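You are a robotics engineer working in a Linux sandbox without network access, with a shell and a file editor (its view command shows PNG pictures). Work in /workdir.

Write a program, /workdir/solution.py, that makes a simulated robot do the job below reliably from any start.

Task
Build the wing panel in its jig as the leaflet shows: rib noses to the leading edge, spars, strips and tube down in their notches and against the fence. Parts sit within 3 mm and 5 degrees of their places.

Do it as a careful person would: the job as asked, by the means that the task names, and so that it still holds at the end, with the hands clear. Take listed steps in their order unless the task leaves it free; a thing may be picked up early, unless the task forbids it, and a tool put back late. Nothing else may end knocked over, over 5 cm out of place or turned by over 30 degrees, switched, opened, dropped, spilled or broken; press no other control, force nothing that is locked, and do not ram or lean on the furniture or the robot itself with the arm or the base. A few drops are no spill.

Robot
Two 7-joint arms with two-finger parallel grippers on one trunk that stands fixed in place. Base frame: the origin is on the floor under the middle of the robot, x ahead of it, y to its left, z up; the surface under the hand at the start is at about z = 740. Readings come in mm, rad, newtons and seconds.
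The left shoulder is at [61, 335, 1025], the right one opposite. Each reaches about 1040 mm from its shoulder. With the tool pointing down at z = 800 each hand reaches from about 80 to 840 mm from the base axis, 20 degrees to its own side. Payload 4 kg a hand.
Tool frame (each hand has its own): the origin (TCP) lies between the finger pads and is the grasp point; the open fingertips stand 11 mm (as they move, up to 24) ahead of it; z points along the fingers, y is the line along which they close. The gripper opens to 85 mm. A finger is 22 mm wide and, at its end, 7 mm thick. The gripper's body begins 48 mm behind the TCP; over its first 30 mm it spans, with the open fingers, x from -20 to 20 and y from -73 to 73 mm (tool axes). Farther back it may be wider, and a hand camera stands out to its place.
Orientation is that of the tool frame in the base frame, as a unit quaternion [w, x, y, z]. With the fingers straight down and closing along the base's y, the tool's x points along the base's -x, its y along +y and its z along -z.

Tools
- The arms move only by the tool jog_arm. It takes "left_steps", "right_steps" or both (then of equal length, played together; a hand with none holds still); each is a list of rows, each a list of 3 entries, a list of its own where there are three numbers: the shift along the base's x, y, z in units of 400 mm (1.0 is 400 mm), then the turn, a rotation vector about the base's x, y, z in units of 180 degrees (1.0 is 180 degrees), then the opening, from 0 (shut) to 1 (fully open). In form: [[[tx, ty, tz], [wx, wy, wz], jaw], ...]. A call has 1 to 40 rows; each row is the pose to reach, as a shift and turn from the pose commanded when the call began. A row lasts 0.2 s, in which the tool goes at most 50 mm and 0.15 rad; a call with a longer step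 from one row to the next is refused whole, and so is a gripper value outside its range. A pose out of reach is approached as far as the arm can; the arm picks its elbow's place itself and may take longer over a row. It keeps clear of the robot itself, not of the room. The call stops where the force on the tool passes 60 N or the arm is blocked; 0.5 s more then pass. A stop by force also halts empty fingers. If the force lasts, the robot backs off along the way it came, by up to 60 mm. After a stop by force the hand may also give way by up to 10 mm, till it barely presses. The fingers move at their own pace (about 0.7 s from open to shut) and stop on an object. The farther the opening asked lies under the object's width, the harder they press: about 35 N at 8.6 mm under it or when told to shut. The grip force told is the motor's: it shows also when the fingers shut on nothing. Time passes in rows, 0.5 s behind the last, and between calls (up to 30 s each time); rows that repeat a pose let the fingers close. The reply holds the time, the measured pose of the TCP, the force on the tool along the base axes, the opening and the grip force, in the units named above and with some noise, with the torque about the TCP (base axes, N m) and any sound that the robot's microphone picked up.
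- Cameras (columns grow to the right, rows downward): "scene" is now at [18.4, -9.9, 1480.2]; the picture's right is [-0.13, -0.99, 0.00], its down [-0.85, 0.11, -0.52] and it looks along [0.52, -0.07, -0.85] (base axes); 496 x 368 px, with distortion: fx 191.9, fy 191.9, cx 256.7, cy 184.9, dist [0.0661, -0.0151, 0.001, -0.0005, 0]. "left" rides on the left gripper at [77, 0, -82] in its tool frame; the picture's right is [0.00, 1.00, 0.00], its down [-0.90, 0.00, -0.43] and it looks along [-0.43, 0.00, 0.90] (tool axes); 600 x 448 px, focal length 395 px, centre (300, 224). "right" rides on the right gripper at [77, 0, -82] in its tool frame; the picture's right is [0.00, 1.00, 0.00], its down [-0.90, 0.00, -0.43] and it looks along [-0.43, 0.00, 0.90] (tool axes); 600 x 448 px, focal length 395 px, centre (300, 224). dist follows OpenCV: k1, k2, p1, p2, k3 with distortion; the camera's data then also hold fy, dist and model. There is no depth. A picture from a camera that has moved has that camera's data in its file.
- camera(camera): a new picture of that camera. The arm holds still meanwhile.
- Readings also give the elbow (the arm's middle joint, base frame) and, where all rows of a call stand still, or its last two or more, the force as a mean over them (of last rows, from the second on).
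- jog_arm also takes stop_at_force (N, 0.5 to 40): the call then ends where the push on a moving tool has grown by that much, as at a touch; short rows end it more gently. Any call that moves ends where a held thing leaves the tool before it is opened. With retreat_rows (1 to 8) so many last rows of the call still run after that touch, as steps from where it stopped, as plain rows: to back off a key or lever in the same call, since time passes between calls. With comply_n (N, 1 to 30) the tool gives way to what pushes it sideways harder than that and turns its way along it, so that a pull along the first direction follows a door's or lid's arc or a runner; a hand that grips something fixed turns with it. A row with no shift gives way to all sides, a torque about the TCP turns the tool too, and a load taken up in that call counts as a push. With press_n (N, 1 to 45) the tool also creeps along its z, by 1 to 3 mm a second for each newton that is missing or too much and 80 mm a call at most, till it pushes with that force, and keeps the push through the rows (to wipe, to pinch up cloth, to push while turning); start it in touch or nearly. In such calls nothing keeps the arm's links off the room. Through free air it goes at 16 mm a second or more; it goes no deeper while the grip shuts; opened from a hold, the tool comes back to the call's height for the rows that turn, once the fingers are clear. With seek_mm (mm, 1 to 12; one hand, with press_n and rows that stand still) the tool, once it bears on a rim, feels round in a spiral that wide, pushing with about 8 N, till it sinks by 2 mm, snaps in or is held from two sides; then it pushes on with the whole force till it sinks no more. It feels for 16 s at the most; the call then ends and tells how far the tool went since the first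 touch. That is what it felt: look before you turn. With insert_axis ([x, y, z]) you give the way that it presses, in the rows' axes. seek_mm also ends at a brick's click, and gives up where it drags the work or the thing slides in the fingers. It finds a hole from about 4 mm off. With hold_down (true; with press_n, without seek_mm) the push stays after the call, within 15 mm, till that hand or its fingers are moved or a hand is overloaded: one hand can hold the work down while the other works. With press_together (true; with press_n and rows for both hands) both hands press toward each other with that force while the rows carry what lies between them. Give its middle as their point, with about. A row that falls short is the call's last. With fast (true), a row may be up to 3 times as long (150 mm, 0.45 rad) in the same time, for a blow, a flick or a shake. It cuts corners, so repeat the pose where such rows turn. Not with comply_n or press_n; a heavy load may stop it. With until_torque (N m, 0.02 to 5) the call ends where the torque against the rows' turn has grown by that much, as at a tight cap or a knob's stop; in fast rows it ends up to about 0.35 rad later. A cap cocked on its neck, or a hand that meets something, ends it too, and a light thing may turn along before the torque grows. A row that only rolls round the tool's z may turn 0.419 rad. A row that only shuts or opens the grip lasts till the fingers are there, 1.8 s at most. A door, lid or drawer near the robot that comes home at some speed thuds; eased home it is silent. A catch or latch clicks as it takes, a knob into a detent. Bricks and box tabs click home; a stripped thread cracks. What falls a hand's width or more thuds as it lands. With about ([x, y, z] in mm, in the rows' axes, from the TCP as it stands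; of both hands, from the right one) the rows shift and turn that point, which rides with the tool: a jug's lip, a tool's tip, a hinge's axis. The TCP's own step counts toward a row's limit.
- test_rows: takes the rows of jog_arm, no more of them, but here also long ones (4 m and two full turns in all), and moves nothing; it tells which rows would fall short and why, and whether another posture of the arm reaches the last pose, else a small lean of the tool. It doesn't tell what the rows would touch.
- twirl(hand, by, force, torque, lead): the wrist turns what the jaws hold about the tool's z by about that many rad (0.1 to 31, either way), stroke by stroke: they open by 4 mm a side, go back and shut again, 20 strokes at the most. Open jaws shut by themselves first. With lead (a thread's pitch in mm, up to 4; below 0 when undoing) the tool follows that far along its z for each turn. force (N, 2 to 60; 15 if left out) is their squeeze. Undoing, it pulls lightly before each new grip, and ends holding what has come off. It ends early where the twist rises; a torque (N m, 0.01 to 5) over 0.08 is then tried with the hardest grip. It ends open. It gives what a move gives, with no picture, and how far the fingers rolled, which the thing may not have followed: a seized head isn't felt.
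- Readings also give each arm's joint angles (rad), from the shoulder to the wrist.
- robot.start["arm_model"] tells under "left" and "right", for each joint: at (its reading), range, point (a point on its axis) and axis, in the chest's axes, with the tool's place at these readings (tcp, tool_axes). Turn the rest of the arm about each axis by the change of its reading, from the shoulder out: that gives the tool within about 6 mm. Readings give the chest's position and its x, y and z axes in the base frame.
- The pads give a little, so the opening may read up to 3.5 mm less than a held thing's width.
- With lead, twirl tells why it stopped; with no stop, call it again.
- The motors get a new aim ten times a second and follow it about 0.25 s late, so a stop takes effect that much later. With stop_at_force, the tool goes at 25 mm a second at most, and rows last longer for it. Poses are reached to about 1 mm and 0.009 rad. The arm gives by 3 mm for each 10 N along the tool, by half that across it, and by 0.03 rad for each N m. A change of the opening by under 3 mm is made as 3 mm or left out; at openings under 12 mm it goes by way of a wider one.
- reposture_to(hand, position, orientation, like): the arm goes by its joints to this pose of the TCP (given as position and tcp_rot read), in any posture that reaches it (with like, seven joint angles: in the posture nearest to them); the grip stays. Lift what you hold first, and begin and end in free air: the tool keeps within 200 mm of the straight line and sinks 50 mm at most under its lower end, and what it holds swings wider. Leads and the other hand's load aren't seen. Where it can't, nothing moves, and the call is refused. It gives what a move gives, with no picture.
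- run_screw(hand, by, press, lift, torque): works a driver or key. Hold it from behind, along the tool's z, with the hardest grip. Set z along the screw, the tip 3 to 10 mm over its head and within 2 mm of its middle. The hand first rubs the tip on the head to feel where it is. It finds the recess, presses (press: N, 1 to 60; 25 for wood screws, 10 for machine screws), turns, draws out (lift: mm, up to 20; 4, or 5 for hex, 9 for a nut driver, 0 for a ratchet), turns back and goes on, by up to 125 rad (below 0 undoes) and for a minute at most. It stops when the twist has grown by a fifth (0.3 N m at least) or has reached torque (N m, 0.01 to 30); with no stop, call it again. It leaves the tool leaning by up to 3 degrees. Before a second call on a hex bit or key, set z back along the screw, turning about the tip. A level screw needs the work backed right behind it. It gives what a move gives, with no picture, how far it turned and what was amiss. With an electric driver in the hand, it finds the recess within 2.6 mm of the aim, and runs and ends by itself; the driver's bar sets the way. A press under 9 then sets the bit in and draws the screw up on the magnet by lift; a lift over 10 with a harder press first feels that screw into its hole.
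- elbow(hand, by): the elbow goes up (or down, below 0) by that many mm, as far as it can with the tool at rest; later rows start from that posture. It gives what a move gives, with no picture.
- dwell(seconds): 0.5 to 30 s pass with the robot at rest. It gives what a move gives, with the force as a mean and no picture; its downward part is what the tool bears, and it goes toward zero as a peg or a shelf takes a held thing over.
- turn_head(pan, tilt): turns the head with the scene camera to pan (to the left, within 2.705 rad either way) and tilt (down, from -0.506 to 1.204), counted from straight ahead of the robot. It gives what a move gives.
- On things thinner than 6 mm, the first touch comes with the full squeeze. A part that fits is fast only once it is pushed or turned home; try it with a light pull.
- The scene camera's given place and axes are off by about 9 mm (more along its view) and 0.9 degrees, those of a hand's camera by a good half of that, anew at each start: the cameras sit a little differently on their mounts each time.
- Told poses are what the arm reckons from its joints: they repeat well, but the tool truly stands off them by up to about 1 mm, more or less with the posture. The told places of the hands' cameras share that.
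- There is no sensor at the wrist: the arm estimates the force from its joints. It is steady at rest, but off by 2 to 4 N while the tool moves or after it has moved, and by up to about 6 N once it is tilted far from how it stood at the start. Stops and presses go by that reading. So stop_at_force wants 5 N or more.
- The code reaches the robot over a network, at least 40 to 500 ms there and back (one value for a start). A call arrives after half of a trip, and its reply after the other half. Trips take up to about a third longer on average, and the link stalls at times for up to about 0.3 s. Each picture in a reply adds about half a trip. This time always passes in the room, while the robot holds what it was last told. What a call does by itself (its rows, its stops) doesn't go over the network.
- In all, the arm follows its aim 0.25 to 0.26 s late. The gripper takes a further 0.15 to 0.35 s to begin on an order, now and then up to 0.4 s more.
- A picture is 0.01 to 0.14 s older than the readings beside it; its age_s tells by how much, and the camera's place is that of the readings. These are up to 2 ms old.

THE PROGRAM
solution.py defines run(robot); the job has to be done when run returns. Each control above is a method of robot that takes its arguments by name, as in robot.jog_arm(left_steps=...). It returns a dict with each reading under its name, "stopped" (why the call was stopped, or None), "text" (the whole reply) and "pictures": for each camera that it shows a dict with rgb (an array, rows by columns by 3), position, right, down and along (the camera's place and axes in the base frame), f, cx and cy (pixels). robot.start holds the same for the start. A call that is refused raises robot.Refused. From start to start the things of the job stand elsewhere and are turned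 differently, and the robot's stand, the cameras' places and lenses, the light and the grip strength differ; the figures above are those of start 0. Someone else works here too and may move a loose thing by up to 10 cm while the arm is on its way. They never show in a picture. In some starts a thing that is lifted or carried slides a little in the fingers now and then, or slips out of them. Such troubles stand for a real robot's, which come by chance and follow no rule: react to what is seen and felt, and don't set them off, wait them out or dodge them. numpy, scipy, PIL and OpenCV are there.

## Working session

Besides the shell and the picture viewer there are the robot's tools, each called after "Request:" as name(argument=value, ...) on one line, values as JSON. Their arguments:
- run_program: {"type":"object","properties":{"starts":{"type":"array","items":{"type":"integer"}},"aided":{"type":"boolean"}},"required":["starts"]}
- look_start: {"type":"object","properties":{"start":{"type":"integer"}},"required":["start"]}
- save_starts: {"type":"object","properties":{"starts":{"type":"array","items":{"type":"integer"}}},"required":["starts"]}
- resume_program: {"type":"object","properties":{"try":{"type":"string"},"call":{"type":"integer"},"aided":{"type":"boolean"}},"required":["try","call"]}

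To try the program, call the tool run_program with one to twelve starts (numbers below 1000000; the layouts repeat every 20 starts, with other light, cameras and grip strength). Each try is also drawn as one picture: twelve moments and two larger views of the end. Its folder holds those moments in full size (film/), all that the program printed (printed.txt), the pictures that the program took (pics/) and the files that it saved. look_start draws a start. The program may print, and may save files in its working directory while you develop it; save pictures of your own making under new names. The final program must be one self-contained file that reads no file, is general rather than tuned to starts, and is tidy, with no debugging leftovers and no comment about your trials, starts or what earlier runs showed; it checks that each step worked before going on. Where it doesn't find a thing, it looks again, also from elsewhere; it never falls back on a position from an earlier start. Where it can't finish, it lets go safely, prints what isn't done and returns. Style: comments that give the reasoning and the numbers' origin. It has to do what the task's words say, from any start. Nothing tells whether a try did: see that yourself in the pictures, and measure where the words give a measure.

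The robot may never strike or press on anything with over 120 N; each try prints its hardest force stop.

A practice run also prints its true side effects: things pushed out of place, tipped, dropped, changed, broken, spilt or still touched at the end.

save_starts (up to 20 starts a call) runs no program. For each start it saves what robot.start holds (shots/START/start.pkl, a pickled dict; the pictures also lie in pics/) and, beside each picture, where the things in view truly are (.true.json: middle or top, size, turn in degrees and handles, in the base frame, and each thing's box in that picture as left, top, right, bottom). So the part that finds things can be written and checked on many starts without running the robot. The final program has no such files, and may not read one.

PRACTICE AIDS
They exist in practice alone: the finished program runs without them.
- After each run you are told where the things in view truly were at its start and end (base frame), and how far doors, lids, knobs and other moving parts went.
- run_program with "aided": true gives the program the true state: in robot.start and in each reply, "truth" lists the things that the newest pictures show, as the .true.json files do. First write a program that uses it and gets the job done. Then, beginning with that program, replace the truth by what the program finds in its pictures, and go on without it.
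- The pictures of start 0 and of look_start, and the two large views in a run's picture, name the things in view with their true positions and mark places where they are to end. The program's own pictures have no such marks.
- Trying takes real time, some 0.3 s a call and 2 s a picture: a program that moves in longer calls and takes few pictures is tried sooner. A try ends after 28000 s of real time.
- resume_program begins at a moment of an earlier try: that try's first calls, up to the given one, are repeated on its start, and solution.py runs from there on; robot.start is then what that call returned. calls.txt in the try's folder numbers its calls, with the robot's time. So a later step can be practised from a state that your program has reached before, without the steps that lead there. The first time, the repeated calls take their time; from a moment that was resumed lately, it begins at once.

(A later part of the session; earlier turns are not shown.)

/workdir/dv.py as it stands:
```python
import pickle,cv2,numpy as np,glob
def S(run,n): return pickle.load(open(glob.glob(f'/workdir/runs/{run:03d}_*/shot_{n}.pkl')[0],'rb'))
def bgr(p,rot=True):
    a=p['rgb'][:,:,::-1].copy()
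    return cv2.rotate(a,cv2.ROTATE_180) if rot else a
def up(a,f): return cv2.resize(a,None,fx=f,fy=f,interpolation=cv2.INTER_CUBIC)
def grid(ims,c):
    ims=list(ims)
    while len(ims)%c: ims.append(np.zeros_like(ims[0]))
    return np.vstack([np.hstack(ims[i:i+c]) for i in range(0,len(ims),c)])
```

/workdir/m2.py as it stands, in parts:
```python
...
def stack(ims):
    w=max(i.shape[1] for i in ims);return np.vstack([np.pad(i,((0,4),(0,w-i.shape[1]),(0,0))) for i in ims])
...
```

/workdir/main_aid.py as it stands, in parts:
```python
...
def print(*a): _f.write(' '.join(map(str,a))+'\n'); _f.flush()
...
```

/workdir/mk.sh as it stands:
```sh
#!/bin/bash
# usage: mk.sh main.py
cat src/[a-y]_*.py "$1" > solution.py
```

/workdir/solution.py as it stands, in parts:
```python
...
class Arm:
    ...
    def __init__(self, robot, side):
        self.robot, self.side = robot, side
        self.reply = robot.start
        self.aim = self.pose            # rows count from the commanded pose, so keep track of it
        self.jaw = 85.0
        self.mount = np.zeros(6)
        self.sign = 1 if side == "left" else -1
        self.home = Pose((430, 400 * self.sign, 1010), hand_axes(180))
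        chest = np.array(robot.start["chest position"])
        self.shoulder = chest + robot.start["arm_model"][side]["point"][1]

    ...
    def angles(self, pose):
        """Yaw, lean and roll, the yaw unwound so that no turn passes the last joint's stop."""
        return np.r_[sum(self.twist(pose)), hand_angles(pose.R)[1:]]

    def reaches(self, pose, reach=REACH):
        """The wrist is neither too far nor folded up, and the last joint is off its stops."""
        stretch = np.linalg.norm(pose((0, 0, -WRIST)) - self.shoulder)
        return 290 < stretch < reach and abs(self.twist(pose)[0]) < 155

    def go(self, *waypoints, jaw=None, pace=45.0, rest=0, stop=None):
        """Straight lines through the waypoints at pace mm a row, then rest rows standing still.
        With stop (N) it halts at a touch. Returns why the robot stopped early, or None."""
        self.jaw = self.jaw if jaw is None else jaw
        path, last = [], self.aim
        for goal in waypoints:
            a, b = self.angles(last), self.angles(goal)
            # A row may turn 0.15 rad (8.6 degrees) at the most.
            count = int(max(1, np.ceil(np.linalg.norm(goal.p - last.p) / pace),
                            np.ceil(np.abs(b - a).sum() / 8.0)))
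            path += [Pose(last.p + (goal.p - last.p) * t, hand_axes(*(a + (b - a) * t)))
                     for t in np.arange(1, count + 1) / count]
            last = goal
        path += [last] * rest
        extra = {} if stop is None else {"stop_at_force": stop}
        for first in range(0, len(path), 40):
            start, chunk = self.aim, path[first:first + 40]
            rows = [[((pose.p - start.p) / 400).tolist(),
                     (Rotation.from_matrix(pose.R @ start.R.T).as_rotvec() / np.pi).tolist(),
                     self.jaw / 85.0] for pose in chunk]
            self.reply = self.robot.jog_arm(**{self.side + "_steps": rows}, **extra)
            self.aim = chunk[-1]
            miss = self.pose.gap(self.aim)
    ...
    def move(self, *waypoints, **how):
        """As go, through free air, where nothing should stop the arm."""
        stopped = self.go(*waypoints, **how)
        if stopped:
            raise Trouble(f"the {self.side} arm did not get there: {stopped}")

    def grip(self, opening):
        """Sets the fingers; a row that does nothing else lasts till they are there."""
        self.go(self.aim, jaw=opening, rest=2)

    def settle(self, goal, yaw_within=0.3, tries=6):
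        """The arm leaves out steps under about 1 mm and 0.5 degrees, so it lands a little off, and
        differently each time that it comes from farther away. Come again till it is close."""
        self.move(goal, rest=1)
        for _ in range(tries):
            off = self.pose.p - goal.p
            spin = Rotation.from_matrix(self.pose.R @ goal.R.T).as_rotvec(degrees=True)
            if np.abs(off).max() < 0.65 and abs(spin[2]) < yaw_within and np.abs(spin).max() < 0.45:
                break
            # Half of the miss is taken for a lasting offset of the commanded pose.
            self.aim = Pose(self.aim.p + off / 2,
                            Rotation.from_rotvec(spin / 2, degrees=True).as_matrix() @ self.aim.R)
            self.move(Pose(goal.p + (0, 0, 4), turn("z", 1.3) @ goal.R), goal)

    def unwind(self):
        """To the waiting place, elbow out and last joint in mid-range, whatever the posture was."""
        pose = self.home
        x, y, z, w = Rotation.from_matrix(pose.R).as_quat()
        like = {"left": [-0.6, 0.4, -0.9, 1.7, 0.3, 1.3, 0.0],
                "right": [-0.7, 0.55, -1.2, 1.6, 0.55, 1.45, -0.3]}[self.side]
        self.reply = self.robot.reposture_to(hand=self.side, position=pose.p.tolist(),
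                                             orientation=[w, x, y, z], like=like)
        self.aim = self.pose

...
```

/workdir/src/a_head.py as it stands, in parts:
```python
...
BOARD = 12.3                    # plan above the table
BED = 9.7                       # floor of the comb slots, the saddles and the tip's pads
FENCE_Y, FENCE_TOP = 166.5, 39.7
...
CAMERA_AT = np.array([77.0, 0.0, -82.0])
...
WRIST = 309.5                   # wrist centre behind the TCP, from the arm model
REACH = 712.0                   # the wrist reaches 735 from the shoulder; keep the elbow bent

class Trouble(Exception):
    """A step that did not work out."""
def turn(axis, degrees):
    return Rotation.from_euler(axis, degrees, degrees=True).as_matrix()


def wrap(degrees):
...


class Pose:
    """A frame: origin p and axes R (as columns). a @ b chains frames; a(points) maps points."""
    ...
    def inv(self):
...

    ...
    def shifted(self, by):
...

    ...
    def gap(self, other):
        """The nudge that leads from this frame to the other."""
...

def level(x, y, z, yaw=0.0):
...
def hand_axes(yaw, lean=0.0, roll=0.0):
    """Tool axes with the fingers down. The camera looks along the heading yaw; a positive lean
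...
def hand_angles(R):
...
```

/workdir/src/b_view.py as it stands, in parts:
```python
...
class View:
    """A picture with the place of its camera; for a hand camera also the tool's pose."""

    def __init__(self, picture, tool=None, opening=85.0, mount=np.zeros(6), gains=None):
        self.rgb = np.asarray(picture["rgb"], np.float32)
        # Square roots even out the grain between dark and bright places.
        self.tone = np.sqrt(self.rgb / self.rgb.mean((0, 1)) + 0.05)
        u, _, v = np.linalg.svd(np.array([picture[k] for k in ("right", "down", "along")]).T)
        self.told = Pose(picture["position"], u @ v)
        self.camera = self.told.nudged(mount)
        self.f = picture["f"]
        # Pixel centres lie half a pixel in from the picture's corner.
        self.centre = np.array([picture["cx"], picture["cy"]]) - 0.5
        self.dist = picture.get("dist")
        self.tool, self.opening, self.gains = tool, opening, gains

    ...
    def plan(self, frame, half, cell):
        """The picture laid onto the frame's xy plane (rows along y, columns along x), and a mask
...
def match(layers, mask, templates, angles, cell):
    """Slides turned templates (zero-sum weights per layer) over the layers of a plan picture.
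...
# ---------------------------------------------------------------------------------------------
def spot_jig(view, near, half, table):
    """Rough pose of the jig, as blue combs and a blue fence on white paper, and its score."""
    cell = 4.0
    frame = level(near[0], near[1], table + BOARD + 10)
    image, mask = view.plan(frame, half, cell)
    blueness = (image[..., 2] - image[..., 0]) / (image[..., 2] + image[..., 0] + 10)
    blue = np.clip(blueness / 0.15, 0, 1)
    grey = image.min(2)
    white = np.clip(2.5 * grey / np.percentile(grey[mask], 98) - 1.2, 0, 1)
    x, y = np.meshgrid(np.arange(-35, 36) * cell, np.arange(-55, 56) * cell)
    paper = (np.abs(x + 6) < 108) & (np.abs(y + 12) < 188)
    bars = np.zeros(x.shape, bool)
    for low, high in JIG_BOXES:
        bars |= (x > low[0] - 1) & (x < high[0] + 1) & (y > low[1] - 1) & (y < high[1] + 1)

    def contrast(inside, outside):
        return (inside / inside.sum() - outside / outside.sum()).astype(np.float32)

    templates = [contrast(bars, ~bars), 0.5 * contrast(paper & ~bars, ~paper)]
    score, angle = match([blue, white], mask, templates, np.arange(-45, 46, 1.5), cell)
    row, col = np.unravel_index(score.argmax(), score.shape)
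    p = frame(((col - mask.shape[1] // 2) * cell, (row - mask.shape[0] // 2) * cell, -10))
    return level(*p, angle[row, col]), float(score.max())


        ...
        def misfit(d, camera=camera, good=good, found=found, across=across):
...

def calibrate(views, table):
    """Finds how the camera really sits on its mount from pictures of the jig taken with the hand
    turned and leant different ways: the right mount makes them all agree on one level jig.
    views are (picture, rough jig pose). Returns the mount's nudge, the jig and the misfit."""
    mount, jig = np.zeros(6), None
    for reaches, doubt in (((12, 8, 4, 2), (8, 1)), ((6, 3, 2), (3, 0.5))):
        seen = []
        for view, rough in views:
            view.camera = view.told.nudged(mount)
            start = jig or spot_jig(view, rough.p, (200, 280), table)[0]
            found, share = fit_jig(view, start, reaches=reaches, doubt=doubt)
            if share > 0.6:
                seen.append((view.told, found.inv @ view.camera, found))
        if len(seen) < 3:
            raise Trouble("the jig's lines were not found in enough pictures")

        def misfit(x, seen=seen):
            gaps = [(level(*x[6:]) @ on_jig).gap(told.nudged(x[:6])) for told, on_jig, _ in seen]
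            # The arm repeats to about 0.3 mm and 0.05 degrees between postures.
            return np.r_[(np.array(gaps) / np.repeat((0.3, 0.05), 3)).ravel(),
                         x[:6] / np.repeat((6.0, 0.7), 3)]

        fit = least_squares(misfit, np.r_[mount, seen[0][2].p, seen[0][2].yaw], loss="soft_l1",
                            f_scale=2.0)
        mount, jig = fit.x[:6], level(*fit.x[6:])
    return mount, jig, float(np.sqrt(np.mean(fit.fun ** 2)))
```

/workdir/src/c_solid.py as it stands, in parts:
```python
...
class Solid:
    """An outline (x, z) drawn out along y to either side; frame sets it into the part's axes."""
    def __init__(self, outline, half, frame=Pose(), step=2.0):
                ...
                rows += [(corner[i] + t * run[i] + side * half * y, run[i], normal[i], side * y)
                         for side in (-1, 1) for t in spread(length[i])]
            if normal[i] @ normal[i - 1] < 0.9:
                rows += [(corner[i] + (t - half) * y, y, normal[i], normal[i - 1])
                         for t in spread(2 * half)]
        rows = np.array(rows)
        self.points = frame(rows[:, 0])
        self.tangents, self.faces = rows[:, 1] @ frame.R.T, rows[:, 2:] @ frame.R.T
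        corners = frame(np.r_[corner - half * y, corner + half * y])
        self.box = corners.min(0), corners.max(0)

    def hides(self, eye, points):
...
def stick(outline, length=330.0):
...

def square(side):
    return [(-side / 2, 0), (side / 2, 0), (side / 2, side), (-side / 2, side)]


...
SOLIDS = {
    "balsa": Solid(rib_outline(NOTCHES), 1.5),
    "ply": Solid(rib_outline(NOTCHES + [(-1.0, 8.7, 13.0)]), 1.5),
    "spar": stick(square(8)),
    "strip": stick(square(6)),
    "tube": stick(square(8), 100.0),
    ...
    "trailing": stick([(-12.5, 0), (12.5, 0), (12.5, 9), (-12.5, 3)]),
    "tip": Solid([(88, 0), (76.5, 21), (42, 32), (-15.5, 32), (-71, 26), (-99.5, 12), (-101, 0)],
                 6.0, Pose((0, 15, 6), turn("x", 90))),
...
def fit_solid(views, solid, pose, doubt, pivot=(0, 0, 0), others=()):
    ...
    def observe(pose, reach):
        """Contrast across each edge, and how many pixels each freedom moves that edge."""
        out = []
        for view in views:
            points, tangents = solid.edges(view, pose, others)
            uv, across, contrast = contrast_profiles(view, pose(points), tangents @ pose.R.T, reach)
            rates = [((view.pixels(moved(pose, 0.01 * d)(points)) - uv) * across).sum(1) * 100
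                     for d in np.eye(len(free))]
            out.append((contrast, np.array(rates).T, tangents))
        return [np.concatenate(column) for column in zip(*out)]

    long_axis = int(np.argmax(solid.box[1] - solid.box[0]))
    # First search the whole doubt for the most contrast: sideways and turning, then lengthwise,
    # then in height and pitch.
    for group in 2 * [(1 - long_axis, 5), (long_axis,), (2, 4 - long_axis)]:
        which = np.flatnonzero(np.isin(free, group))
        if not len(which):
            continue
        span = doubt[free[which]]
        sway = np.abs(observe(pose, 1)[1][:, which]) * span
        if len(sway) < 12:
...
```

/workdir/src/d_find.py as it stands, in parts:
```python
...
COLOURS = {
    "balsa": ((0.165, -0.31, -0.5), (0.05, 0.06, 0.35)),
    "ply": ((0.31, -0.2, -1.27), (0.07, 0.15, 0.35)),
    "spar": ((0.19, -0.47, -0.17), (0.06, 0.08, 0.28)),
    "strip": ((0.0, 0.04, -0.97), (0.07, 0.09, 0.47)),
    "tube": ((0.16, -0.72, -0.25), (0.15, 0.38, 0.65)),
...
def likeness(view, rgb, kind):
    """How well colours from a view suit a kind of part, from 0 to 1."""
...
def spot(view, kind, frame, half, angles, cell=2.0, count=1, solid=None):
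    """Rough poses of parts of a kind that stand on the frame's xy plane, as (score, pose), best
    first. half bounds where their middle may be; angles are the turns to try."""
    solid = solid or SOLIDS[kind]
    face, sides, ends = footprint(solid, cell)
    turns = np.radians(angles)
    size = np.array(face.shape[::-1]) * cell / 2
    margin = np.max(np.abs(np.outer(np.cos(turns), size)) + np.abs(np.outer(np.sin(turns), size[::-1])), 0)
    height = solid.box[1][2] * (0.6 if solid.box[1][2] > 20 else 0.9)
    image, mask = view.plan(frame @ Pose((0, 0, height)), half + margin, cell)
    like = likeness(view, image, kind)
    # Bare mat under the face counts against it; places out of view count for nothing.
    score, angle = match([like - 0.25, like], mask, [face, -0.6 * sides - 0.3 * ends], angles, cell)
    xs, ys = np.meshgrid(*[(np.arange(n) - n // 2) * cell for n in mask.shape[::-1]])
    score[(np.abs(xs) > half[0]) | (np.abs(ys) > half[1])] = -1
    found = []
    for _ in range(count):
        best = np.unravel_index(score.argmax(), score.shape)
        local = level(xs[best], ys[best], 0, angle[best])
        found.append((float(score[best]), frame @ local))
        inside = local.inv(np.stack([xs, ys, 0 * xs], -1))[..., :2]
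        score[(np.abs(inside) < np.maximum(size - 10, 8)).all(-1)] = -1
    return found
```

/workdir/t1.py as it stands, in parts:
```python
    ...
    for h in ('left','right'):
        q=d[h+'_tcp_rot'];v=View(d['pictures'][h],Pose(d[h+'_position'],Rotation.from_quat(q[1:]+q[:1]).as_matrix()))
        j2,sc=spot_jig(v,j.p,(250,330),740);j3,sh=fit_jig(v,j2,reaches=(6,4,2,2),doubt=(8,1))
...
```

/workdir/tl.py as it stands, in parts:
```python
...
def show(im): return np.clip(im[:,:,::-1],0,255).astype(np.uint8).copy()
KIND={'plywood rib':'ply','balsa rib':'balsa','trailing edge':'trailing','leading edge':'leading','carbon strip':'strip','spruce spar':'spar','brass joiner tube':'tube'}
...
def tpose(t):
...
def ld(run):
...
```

View /workdir/v/a.png

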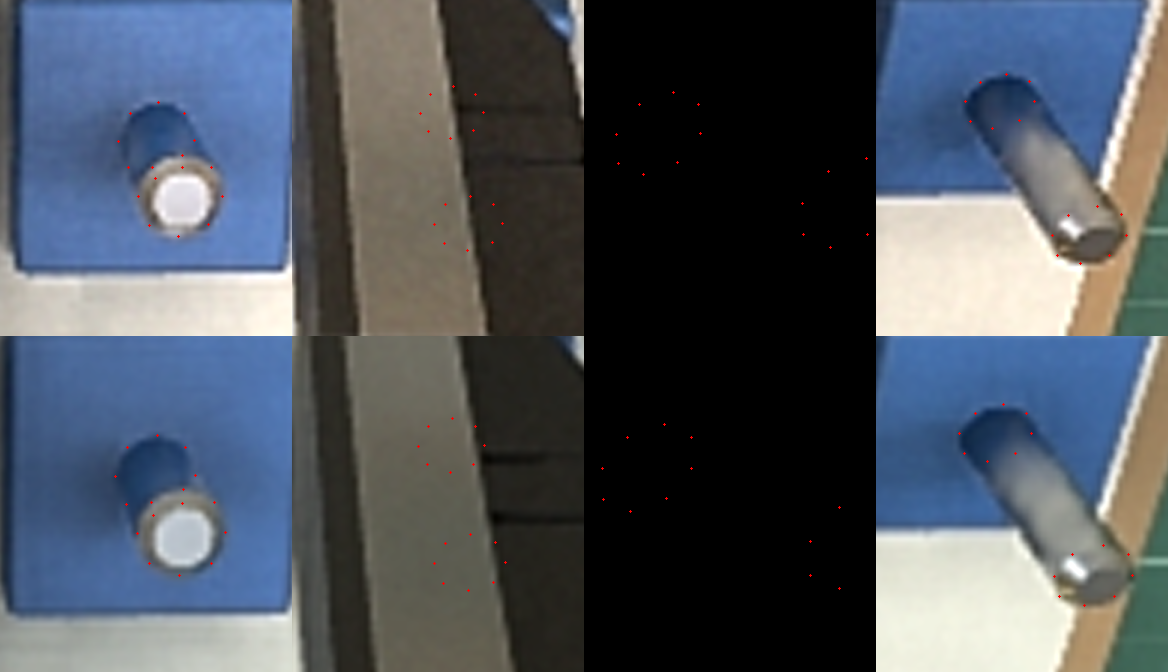

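```bash
cd /workdir
cp -r src src_old && cat > t16.py <<'E'
from tl import *
for spread in [(0.15,0.38,0.65),(0.2,0.7,1.2),(0.22,0.9,1.5)]:
  COLOURS['tube']=((0.16,-0.6,-0.25),spread)
  out=''
  for f in sorted(glob.glob('runs/01[23]_*/data.pkl')):
    d=ld(f)
    for r in (d['views'][5],d['views'][11]):
        v=r['v'];J=r['J'];tab=J.p[2]-BOARD;k='tube'
        F=spot(v,k,level(*(J.p[:2]+(-200,60)),tab),(130,330),np.arange(0,180,3),2.0,2)
        T=[tpose(t) for q in d['views'][:12] for t in q['truth'] if KIND.get(t['name'])==k][0]
        out+=' |'+' '.join(f"{sc:.2f}"+('' if np.abs(T.gap(P)[:2]).max()<6 else 'x') for sc,P in F)
  print(out)
E
sed -i 's/-0.6 \* sides - 0.3 \* ends\]/-0.6 * sides - (1.0 if kind == "tube" else 0.3) * ends]/' src/d_find.py; python t16.py
```

```text
 |0.25 0.19x |0.26 0.18x |0.43 0.24x |0.37 0.19x |0.26x 0.15 |0.25x 0.24x |0.29 0.09x |0.29 0.26x |0.33 0.07x |0.25x 0.23x |0.29x 0.29 |0.27x 0.26x |0.06x 0.05x |0.27x 0.27x
 |0.40 0.21x |0.42 0.22x |0.53 0.25x |0.48 0.21x |0.32 0.27x |0.33 0.25x |0.41 0.15x |0.43 0.26x |0.44 0.29x |0.29x 0.28 |0.34x 0.30x |0.30x 0.26x |0.27x 0.23 |0.25x 0.24x
 |0.41 0.19x |0.42 0.20x |0.52 0.24x |0.48 0.19x |0.33 0.25x |0.34 0.23x |0.41 0.15x |0.43 0.26x |0.43 0.33x |0.31x 0.30x |0.34x 0.34x |0.28x 0.24x |0.31x 0.27 |0.28x 0.27
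```

```bash
cd /workdir && cat > t17.py <<'E'
from tl import *
COLOURS['tube']=((0.16,-0.6,-0.25),(0.2,0.7,1.2))
ims=[]
for f in sorted(glob.glob('runs/01[23]_*/data.pkl')):
    d=ld(f)
    T=[tpose(t) for q in d['views'][:12] for t in q['truth'] if KIND.get(t['name'])=='tube'][0]
    for r in (d['views'][5],d['views'][11]):
        v=r['v']
        im,m=v.plan(T@level(0,0,7,90),(75,22),0.5); l=likeness(v,im,'tube')
        ims+=[show(im),show(np.dstack([l*255]*3))]
cv2.imwrite('v/a.png',grid(ims,4))
E
python t17.py
```

```text
(no output)
```

View /workdir/v/a.png

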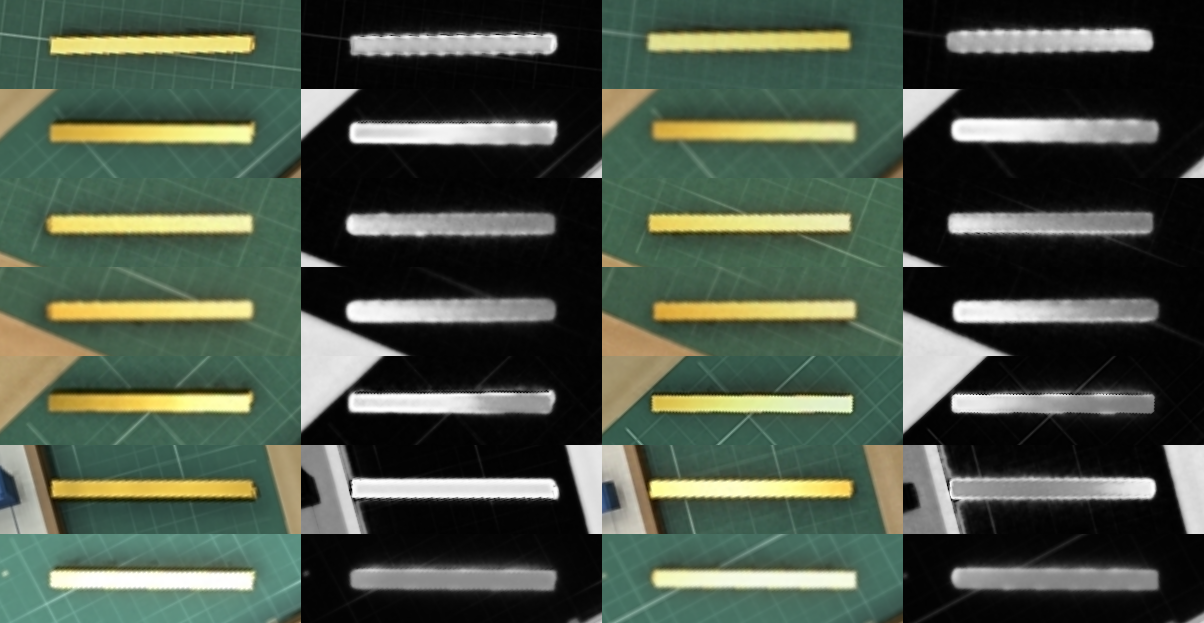

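```bash
cd /workdir && python - <<'E'
import re
p='src/a_head.py'; s=open(p).read()
s=s.replace('''BED = 9.7 ''','''BOARD_BOX = (-122.0, -208.0), (110.0, 184.0)
BED = 9.7 ''')
open(p,'w').write(s)
p='src/c_solid.py'; s=open(p).read()
s=s.replace('''[(88, 0), (76.5, 21), (42, 32), (-15.5, 32), (-71, 26), (-99.5, 12), (-101, 0)]''','''[(87.7, 0), (76.2, 21), (42, 31.4), (-14, 32.4), (-69, 25.5), (-97.5, 12.4), (-100.5, 0)]''')
open(p,'w').write(s)
E
cat > src/d_find.py <<'E'


# ---------------------------------------------------------------------------------------------
# Finding parts by colour and shape.
# ---------------------------------------------------------------------------------------------
# Colours as log(red/green), log(blue/green) and log(green), each with its spread, in a light in
# which the cutting mat looks like MAT. Brass mirrors the lamps, hence its wide spread.
MAT = np.array([0.325, 0.5, 0.447])
PALE = (0.08, -0.21, 0.0), (0.05, 0.06, 0.22)
COLOURS = {
    "balsa": ((0.165, -0.31, -0.5), (0.05, 0.06, 0.35)),
    "ply": ((0.31, -0.2, -1.27), (0.07, 0.15, 0.35)),
    "spar": ((0.19, -0.47, -0.17), (0.06, 0.08, 0.28)),
    "strip": ((0.0, 0.04, -0.97), (0.07, 0.09, 0.47)),
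    "tube": ((0.1, -0.5, 0.0), (0.17, 0.8, 1.2)),
    "leading": PALE, "trailing": PALE, "tip": PALE,
}


def white_balance(rgb, earlier):
    """The gains that make the mat, the only green thing about, look like MAT; the earlier ones
    if the picture shows too little of it."""
    rgb = rgb[::4, ::4].reshape(-1, 3)
    green = (rgb[:, 1] > 1.25 * rgb[:, 0]) & (rgb[:, 1] > 0.95 * rgb[:, 2]) & (rgb[:, 1] > 40)
    return MAT / np.percentile(rgb[green], 60, axis=0) if green.mean() > 0.05 else earlier


def likeness(view, rgb, kind):
    """How well colours from a view suit a kind of part, from 0 to 1."""
    red, green, blue = np.moveaxis(np.log(rgb * view.gains + 0.03), -1, 0)
    middle, spread = COLOURS[kind]
    off = (np.stack([red - green, blue - green, green], -1) - middle) / spread
    return np.minimum(1.5 * np.exp(-0.5 * (off ** 2).sum(-1)), 1).astype(np.float32)


def footprint(solid, cell):
    """The solid seen from above: its face, a band along its sides and a cap beyond its ends."""
    low, high = solid.box
    half = (np.maximum(-low, high)[:2] + 16) / cell
    xs, ys = (np.arange(-int(h), int(h) + 1) * cell for h in half)
    hull = cv2.convexHull(solid.corners[:, :2].astype(np.float32))
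    depth = np.array([[cv2.pointPolygonTest(hull, (x, y), True) for x in xs] for y in ys])
    along = np.meshgrid(xs, ys)[solid.long]
    beyond = (along < low[solid.long]) | (along > high[solid.long])
    face = np.clip(depth / cell + 0.5, 0, 1)
    # Seen aslant, a tall part's side face widens it, so the band starts farther out.
    gap = 2 + 0.2 * high[2]
    sides = ~beyond & (depth < -gap) & (depth > -gap - 5)
    across = np.abs(np.meshgrid(xs, ys)[1 - solid.long] - (low + high)[1 - solid.long] / 2)
    ends = beyond & (depth < -2.5) & (depth > -12) & (across < max(cell, min(high - low) / 2))
    return [(m / m.sum()).astype(np.float32) for m in (face, sides, ends)]


def spot(view, kind, middle, half, angles, count=3, cell=2.0):
    """Rough poses of parts of a kind beside the board, as (score, pose), best first. Their origin
    lies within half of the point middle, and level with it; angles are the turns to try."""
    solid = SOLIDS[kind]
    face, sides, ends = footprint(solid, cell)
    turns = np.radians(angles)
    size = np.array(face.shape[::-1]) * cell / 2
    margin = np.max(np.abs(np.outer(np.cos(turns), size))
                    + np.abs(np.outer(np.sin(turns), size[::-1])), 0)
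    height = solid.box[1][2] * (0.6 if solid.box[1][2] > 20 else 0.9)
    image, mask = view.plan(Pose(middle).shifted((0, 0, height)), half + margin, cell)
    offsets = np.stack(np.meshgrid(*[(np.arange(n) - n // 2) * cell for n in mask.shape[::-1]],
                                   [0.0]), -1)[:, :, 0]
    points = offsets + middle
    mask &= ~((points[..., :2] > BOARD_BOX[0]) & (points[..., :2] < BOARD_BOX[1])).all(-1)
    like = likeness(view, image, kind)
    # Bare mat under the face counts against it; places out of view count for nothing. Only its
    # two free ends tell the tube from a stretch of a longer stick.
    around = -0.6 * sides - (1.0 if kind == "tube" else 0.3) * ends
    score, angle = match([like - 0.25, like], mask, [face, around], angles, cell)
    score[(np.abs(offsets[..., :2]) > half).any(-1)] = -1
    found = []
    for _ in range(count):
        best = np.unravel_index(score.argmax(), score.shape)
        pose = level(*points[best], angle[best])
        found.append((float(score[best]), pose))
        score[(np.abs(pose.inv(points)[..., :2]) < np.maximum(size - 10, 8)).all(-1)] = -1
    return found
E
python - <<'E'
p='/workdir/src/c_solid.py'; s=open(p).read()
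s=s.replace('''        corners = frame(np.r_[corner - half * y, corner + half * y])
        self.box = corners.min(0), corners.max(0)
''','''        self.corners = frame(np.r_[corner - half * y, corner + half * y])
        self.box = self.corners.min(0), self.corners.max(0)
        self.long = int(np.argmax(self.box[1] - self.box[0]))       # the axis it is longest along
''')
s=s.replace('''    long_axis = int(np.argmax(solid.box[1] - solid.box[0]))
''','').replace('long_axis','solid.long')
open(p,'w').write(s)
E
cat > t9.py <<'E'
from tl import *
for f in sorted(glob.glob('runs/01[23]_*/data.pkl')):
    d=ld(f); out=''
    for r in d['views'][:12]:
        v=r['v'];J=r['J']; v.camera=J.inv@v.camera; v.tool=J.inv@v.tool
        jobs=[]
        if r['tag']=='wide' and r['side']=='right': jobs=[(k,(-30,-380),16,(200,200),np.arange(-45,46,2),n+1) for k,n in(('ply',3),('balsa',6))]
        if r['tag']=='wide' and r['side']=='left': jobs=[(k,(-20,330),12,(170,160),np.arange(60,121,1),n+1) for k,n in(('spar',2),('strip',2),('leading',2),('trailing',1))]
        if r['tag']=='front': jobs=[('tube',(-200,60),0,(130,330),np.arange(0,180,3),2),('tip',(-200,-160),0,(130,330),np.arange(0,360,3),2)][r['side']=='left' and 0:1 if r['side']=='left' else 2]
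        for k,c,z,half,ang,n in jobs:
            F=spot(v,k,(*c,z-BOARD),half,ang,n)
            out+=f' |{k[:3]}'
            for sc,P in F:
                T=[J.inv@tpose(t) for q in d['views'][:12] for t in q['truth'] if KIND.get(t['name'])==k]
                e=min([np.r_[Q.gap(P)[:2],(P.yaw-Q.yaw+90)%180-90] for Q in T],key=lambda e:np.hypot(*e[:2]),default=np.zeros(3))
                ok=np.abs(e[:2]).min()<3 and np.abs(e).max()<40
                out+=f" {sc*100:.0f}"+("x" if not ok else "" if np.abs(e).max()<9 else f'({np.abs(e).max():.0f})')
    print(f[9:16],out)
E
python t9.py
```

```text
start0/  |ply 52 44 27 8x |bal 51 48 48 48 41 39 24x |tub 63 29x |tip 67 8 |spa 40 40 2x |str 45 44 6x |lea 42x 41 12x |tra 56 12(37) |tub 64 30x
start15  |ply 51 46 40(9) 6x |bal 57 56 52 51 51 48 31x |tub 64 28x |tip 62 5 |spa 45 38 9x |str 28 27 4x |lea 47 47x 11x |tra 60 14x |tub 66 28x
start18  |ply 54 44 17 8x |bal 61(11) 58 55 54 53 50 24x |tub 63 30x |tip 64 7 |spa 36(10) 34 3x |str 36 34 7x |lea 40 39(39) 11x |tra 48 11(38) |tub 64 31x
start2/  |ply 48 45 27 3x |bal 60 57 54 53 52 47 17x |tub 63 23x |tip 66 15 |spa 50 50 5x |str 43 41 3x |lea 45x 41 14x |tra 62 15x |tub 66 34x
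start21  |ply 49 44 31 4x |bal 57 56 55 52 49 47 30x |tub 58 40x |tip 67 7 |spa 52 49 13x |str 43 42 10x |lea 51 40x 16x |tra 62 14x |tub 53 35x
start4/  |ply 50 43 41 5x |bal 57 56 50 49 49 46 20x |tub 66 36x |tip 68 7 |spa 53 52 14x |str 42 41 12x |lea 51 47x 18x |tra 66 18x |tub 63 30x
start6/  |ply 47x 41 23 14x |bal 57 55 50(10) 49 49 48 19x |tub 61 35x |tip 40 2 |spa 52 52 17x |str 45 44 14x |lea 54 42(37) 17x |tra 63 17x |tub 61 35x
```

```bash
cd /workdir && df -h . | tail -1 && cat > src/e_arm.py <<'E'


# ---------------------------------------------------------------------------------------------
# The arms.
# ---------------------------------------------------------------------------------------------
class Arm:
    """One arm with its gripper and camera. It takes and gives poses in the jig's frame; each arm
    has its own idea of where that is, which cancels most of its errors."""

    def __init__(self, robot, side):
        self.robot, self.side = robot, side
        self.sign = 1 if side == "left" else -1
        self.reply = robot.start
        self.jig = Pose()
        self.commanded = self.pose      # in the base frame; a call's rows count from it
        self.jaw = 85.0
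        self.mount, self.gains = np.zeros(6), np.full(3, 1 / 230)
        chest = np.array(robot.start["chest position"])
        self.shoulder = chest + robot.start["arm_model"][side]["point"][1]

    @property
    def pose(self):
        w, x, y, z = self.reply[self.side + "_tcp_rot"]
        return self.jig.inv @ Pose(self.reply[self.side + "_position"],
                                   Rotation.from_quat((x, y, z, w)).as_matrix())

    @property
    def aim(self):
        return self.jig.inv @ self.commanded

    @property
    def home(self):
        """The waiting place: high in front of its own shoulder, out of the other arm's way."""
        return self.jig.inv @ Pose((430, 400 * self.sign, 1010), hand_axes(180))

    @property
    def width(self):
        return self.reply[self.side + "_width"]

    def twist(self, pose):
        """About where the last joint stands (degrees), and the heading at which it is at zero:
        when the camera looks back at the shoulder, but for the 35 degrees that the elbow
        stands out to the side."""
        wrist = pose((0, 0, -WRIST)) - self.jig.inv(self.shoulder)
        middle = np.degrees(np.arctan2(wrist[1], wrist[0])) + 180 - 35 * self.sign
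        return wrap(hand_angles(pose.R)[0] - middle), middle

    def angles(self, pose):
        """Yaw, lean and roll, the yaw unwound so that no turn passes the last joint's stop."""
        return np.r_[sum(self.twist(pose)), hand_angles(pose.R)[1:]]

    def reaches(self, pose):
        """The wrist is neither too far nor folded up, and the last joint is off its stops."""
        stretch = np.linalg.norm(pose((0, 0, -WRIST)) - self.jig.inv(self.shoulder))
        return 290 < stretch < REACH and abs(self.twist(pose)[0]) < 150

    def go(self, *waypoints, jaw=None, pace=45.0, rest=0, stop=None):
        """Straight lines through the waypoints at pace mm a row, then rest rows standing still.
        With stop (N) it halts at a touch. Returns why the robot stopped early, or None."""
        self.jaw = self.jaw if jaw is None else jaw
        path, last = [], self.aim
        for goal in waypoints:
            a, b = self.angles(last), self.angles(goal)
            # A row may turn 0.15 rad (8.6 degrees) at the most.
            count = int(max(1, np.ceil(np.linalg.norm(goal.p - last.p) / pace),
                            np.ceil(np.abs(b - a).sum() / 8.0)))
            path += [self.jig @ Pose(last.p + (goal.p - last.p) * t, hand_axes(*(a + (b - a) * t)))
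                     for t in np.arange(1, count + 1) / count]
            last = goal
        path += [path[-1]] * rest
        extra = {} if stop is None else {"stop_at_force": stop}
        for first in range(0, len(path), 40):
            start, chunk = self.commanded, path[first:first + 40]
            rows = [[((pose.p - start.p) / 400).tolist(),
                     (Rotation.from_matrix(pose.R @ start.R.T).as_rotvec() / np.pi).tolist(),
                     self.jaw / 85.0] for pose in chunk]
            self.reply = self.robot.jog_arm(**{self.side + "_steps": rows}, **extra)
            self.commanded, reached = chunk[-1], self.jig @ self.pose
            miss = reached.gap(self.commanded)
            if self.reply["stopped"] and stop is not None and len(waypoints) == 1:
                # After a touch the commanded pose stays on the line, as far as the tool got.
                way = (path[-1].p - start.p) / max(np.linalg.norm(path[-1].p - start.p), 1e-6)
                self.commanded = Pose(start.p + way * ((reached.p - start.p) @ way), start.R)
            elif self.reply["stopped"] or max(np.linalg.norm(miss[:3]) / 8,
                                              np.linalg.norm(miss[3:]) / 2) > 1:
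                self.commanded = reached
            else:
                continue
            return self.reply["stopped"] or "it fell short"
        return None

    def move(self, *waypoints, **how):
        """As go, through free air, where nothing should stop the arm."""
        stopped = self.go(*waypoints, **how)
        if stopped:
            raise Trouble(f"the {self.side} arm did not get there: {stopped}")

    def fly(self, goal, **how):
        """To the goal by a way that stays above everything on the table."""
        self.move(*[pose.shifted((0, 0, max(0.0, FLYING - pose.p[2]))) for pose in (self.aim, goal)],
                  goal, **how)

    def grip(self, opening):
        """Sets the fingers; a row that does nothing else lasts till they are there."""
        self.go(self.aim, jaw=opening, rest=2)

    def settle(self, goal, yaw_within=0.3, tries=6):
        """The arm leaves out steps under about 1 mm and 0.5 degrees, so it lands a little off, and
        differently each time that it comes from farther away. Come again till it is close."""
        self.move(goal, rest=1)
        for _ in range(tries):
            off = self.pose.p - goal.p
            spin = Rotation.from_matrix(self.pose.R @ goal.R.T).as_rotvec(degrees=True)
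            if np.abs(off).max() < 0.65 and abs(spin[2]) < yaw_within and np.abs(spin).max() < 0.45:
                break
            # Half of the miss is taken for a lasting offset of the commanded pose.
            drift = Rotation.from_rotvec(spin / 2, degrees=True).as_matrix()
            self.commanded = self.jig @ Pose(self.aim.p + off / 2, drift @ self.aim.R)
            self.move(Pose(goal.p + (0, 0, 4), turn("z", 1.3) @ goal.R), goal)

    def unwind(self):
        """To the waiting place, elbow out and last joint in mid-range, whatever the posture was."""
        pose = self.jig @ self.home
        x, y, z, w = Rotation.from_matrix(pose.R).as_quat()
        like = {"left": [-0.6, 0.4, -0.9, 1.7, 0.3, 1.3, 0.0],
                "right": [-0.7, 0.55, -1.2, 1.6, 0.55, 1.45, -0.3]}[self.side]
        self.reply = self.robot.reposture_to(hand=self.side, position=pose.p.tolist(),
                                             orientation=[w, x, y, z], like=like)
        self.commanded = self.jig @ self.pose

    def look(self):
        picture = self.robot.camera(camera=self.side)["pictures"][self.side]
        self.gains = white_balance(picture["rgb"], self.gains)
        return View(picture, self.jig, self.pose, self.width, self.mount, self.gains)

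    def look_at(self, target, distance, yaw=180.0, lean=-14.0, roll=0.0, **how):
        """A picture with the target in the middle of what the fingers leave free, which is 14
        degrees off the tool's axis. The hand leans otherwise where the arm needs that."""
        sight = np.array([-0.245, 0.0, 0.97])
        for change in sorted(range(-70, 71, 5), key=abs):
            axes = hand_axes(yaw, lean + change, roll)
            pose = Pose(target - axes @ (distance * sight + CAMERA_AT), axes)
            if -50 <= lean + change <= 35 and self.reaches(pose):
                # Pictures are a little older than the readings, so come to rest first.
                self.fly(pose, rest=3, **how)
                return self.look()
        raise Trouble(f"the {self.side} hand cannot get a view of that place")
E
python - <<'E'
p='/workdir/src/b_view.py'; s=open(p).read()
s=s.replace('''    """A picture with the place of its camera; for a hand camera also the tool's pose."""

    def __init__(self, picture, tool=None, opening=85.0, mount=np.zeros(6), gains=None):''','''    """A picture with its camera's place in the given frame; for a hand camera also the tool's."""

    def __init__(self, picture, frame=Pose(), tool=None, opening=85.0, mount=np.zeros(6),
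                 gains=None):''')
s=s.replace('''self.told = Pose(picture["position"], u @ v)''','''self.told = frame.inv @ Pose(picture["position"], u @ v)''')
s=s.replace('''def spot_jig(view, near, half, table):
    """Rough pose of the jig, as blue combs and a blue fence on white paper, and its score."""
    cell = 4.0
    frame = level(near[0], near[1], table + BOARD + 10)''','''def spot_jig(view, near, half):
    """Rough pose of the jig, as blue combs and a blue fence on white paper, and its score. Its
    origin is sought within half of the point near, and level with it."""
    cell = 4.0
    frame = Pose(near).shifted((0, 0, 10))''')
s=s.replace('def calibrate(views, table):','def calibrate(views):')
s=s.replace('''    views are (picture, rough jig pose). Returns the mount's nudge, the jig and the misfit."""''','''    The views are in the frame of the jig as roughly known. Returns the mount's nudge, the jig
    in that frame and the misfit."""''')
s=s.replace('for view, rough in views:','for view in views:').replace('spot_jig(view, rough.p, (200, 280), table)','spot_jig(view, (0, 0, 0), (200, 280))')
open(p,'w').write(s)
p='/workdir/src/a_head.py'; s=open(p).read()
s=s.replace('''REACH = 712.0 ''','''FLYING = 100.0                  # TCP above the plan: the fingertips clear the fence by 35
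REACH = 712.0 ''')
open(p,'w').write(s)
p='/workdir/src/c_solid.py'; s=open(p).read()
s=s.replace('''def square(side):''','''def block(low, high):
    (x0, y0, z0), (x1, y1, z1) = low, high
    return Solid([(x0, z0), (x1, z0), (x1, z1), (x0, z1)], abs(y1 - y0) / 2,
                 Pose((0, (y0 + y1) / 2, 0)), step=50.0)


def square(side):''')
open(p,'w').write(s)
E
python - <<'E'
import numpy as np
exec(open('/workdir/src/a_head.py').read())
print(hand_axes(180,0,30)[:,2], hand_axes(270,0,30)[:,2])
E
```

```text
/dev/vda        252G  2.4G   79G   3% /
[-6.12323400e-17 -5.00000000e-01 -8.66025404e-01] [ 5.00000000e-01 -1.11022302e-16 -8.66025404e-01]
```

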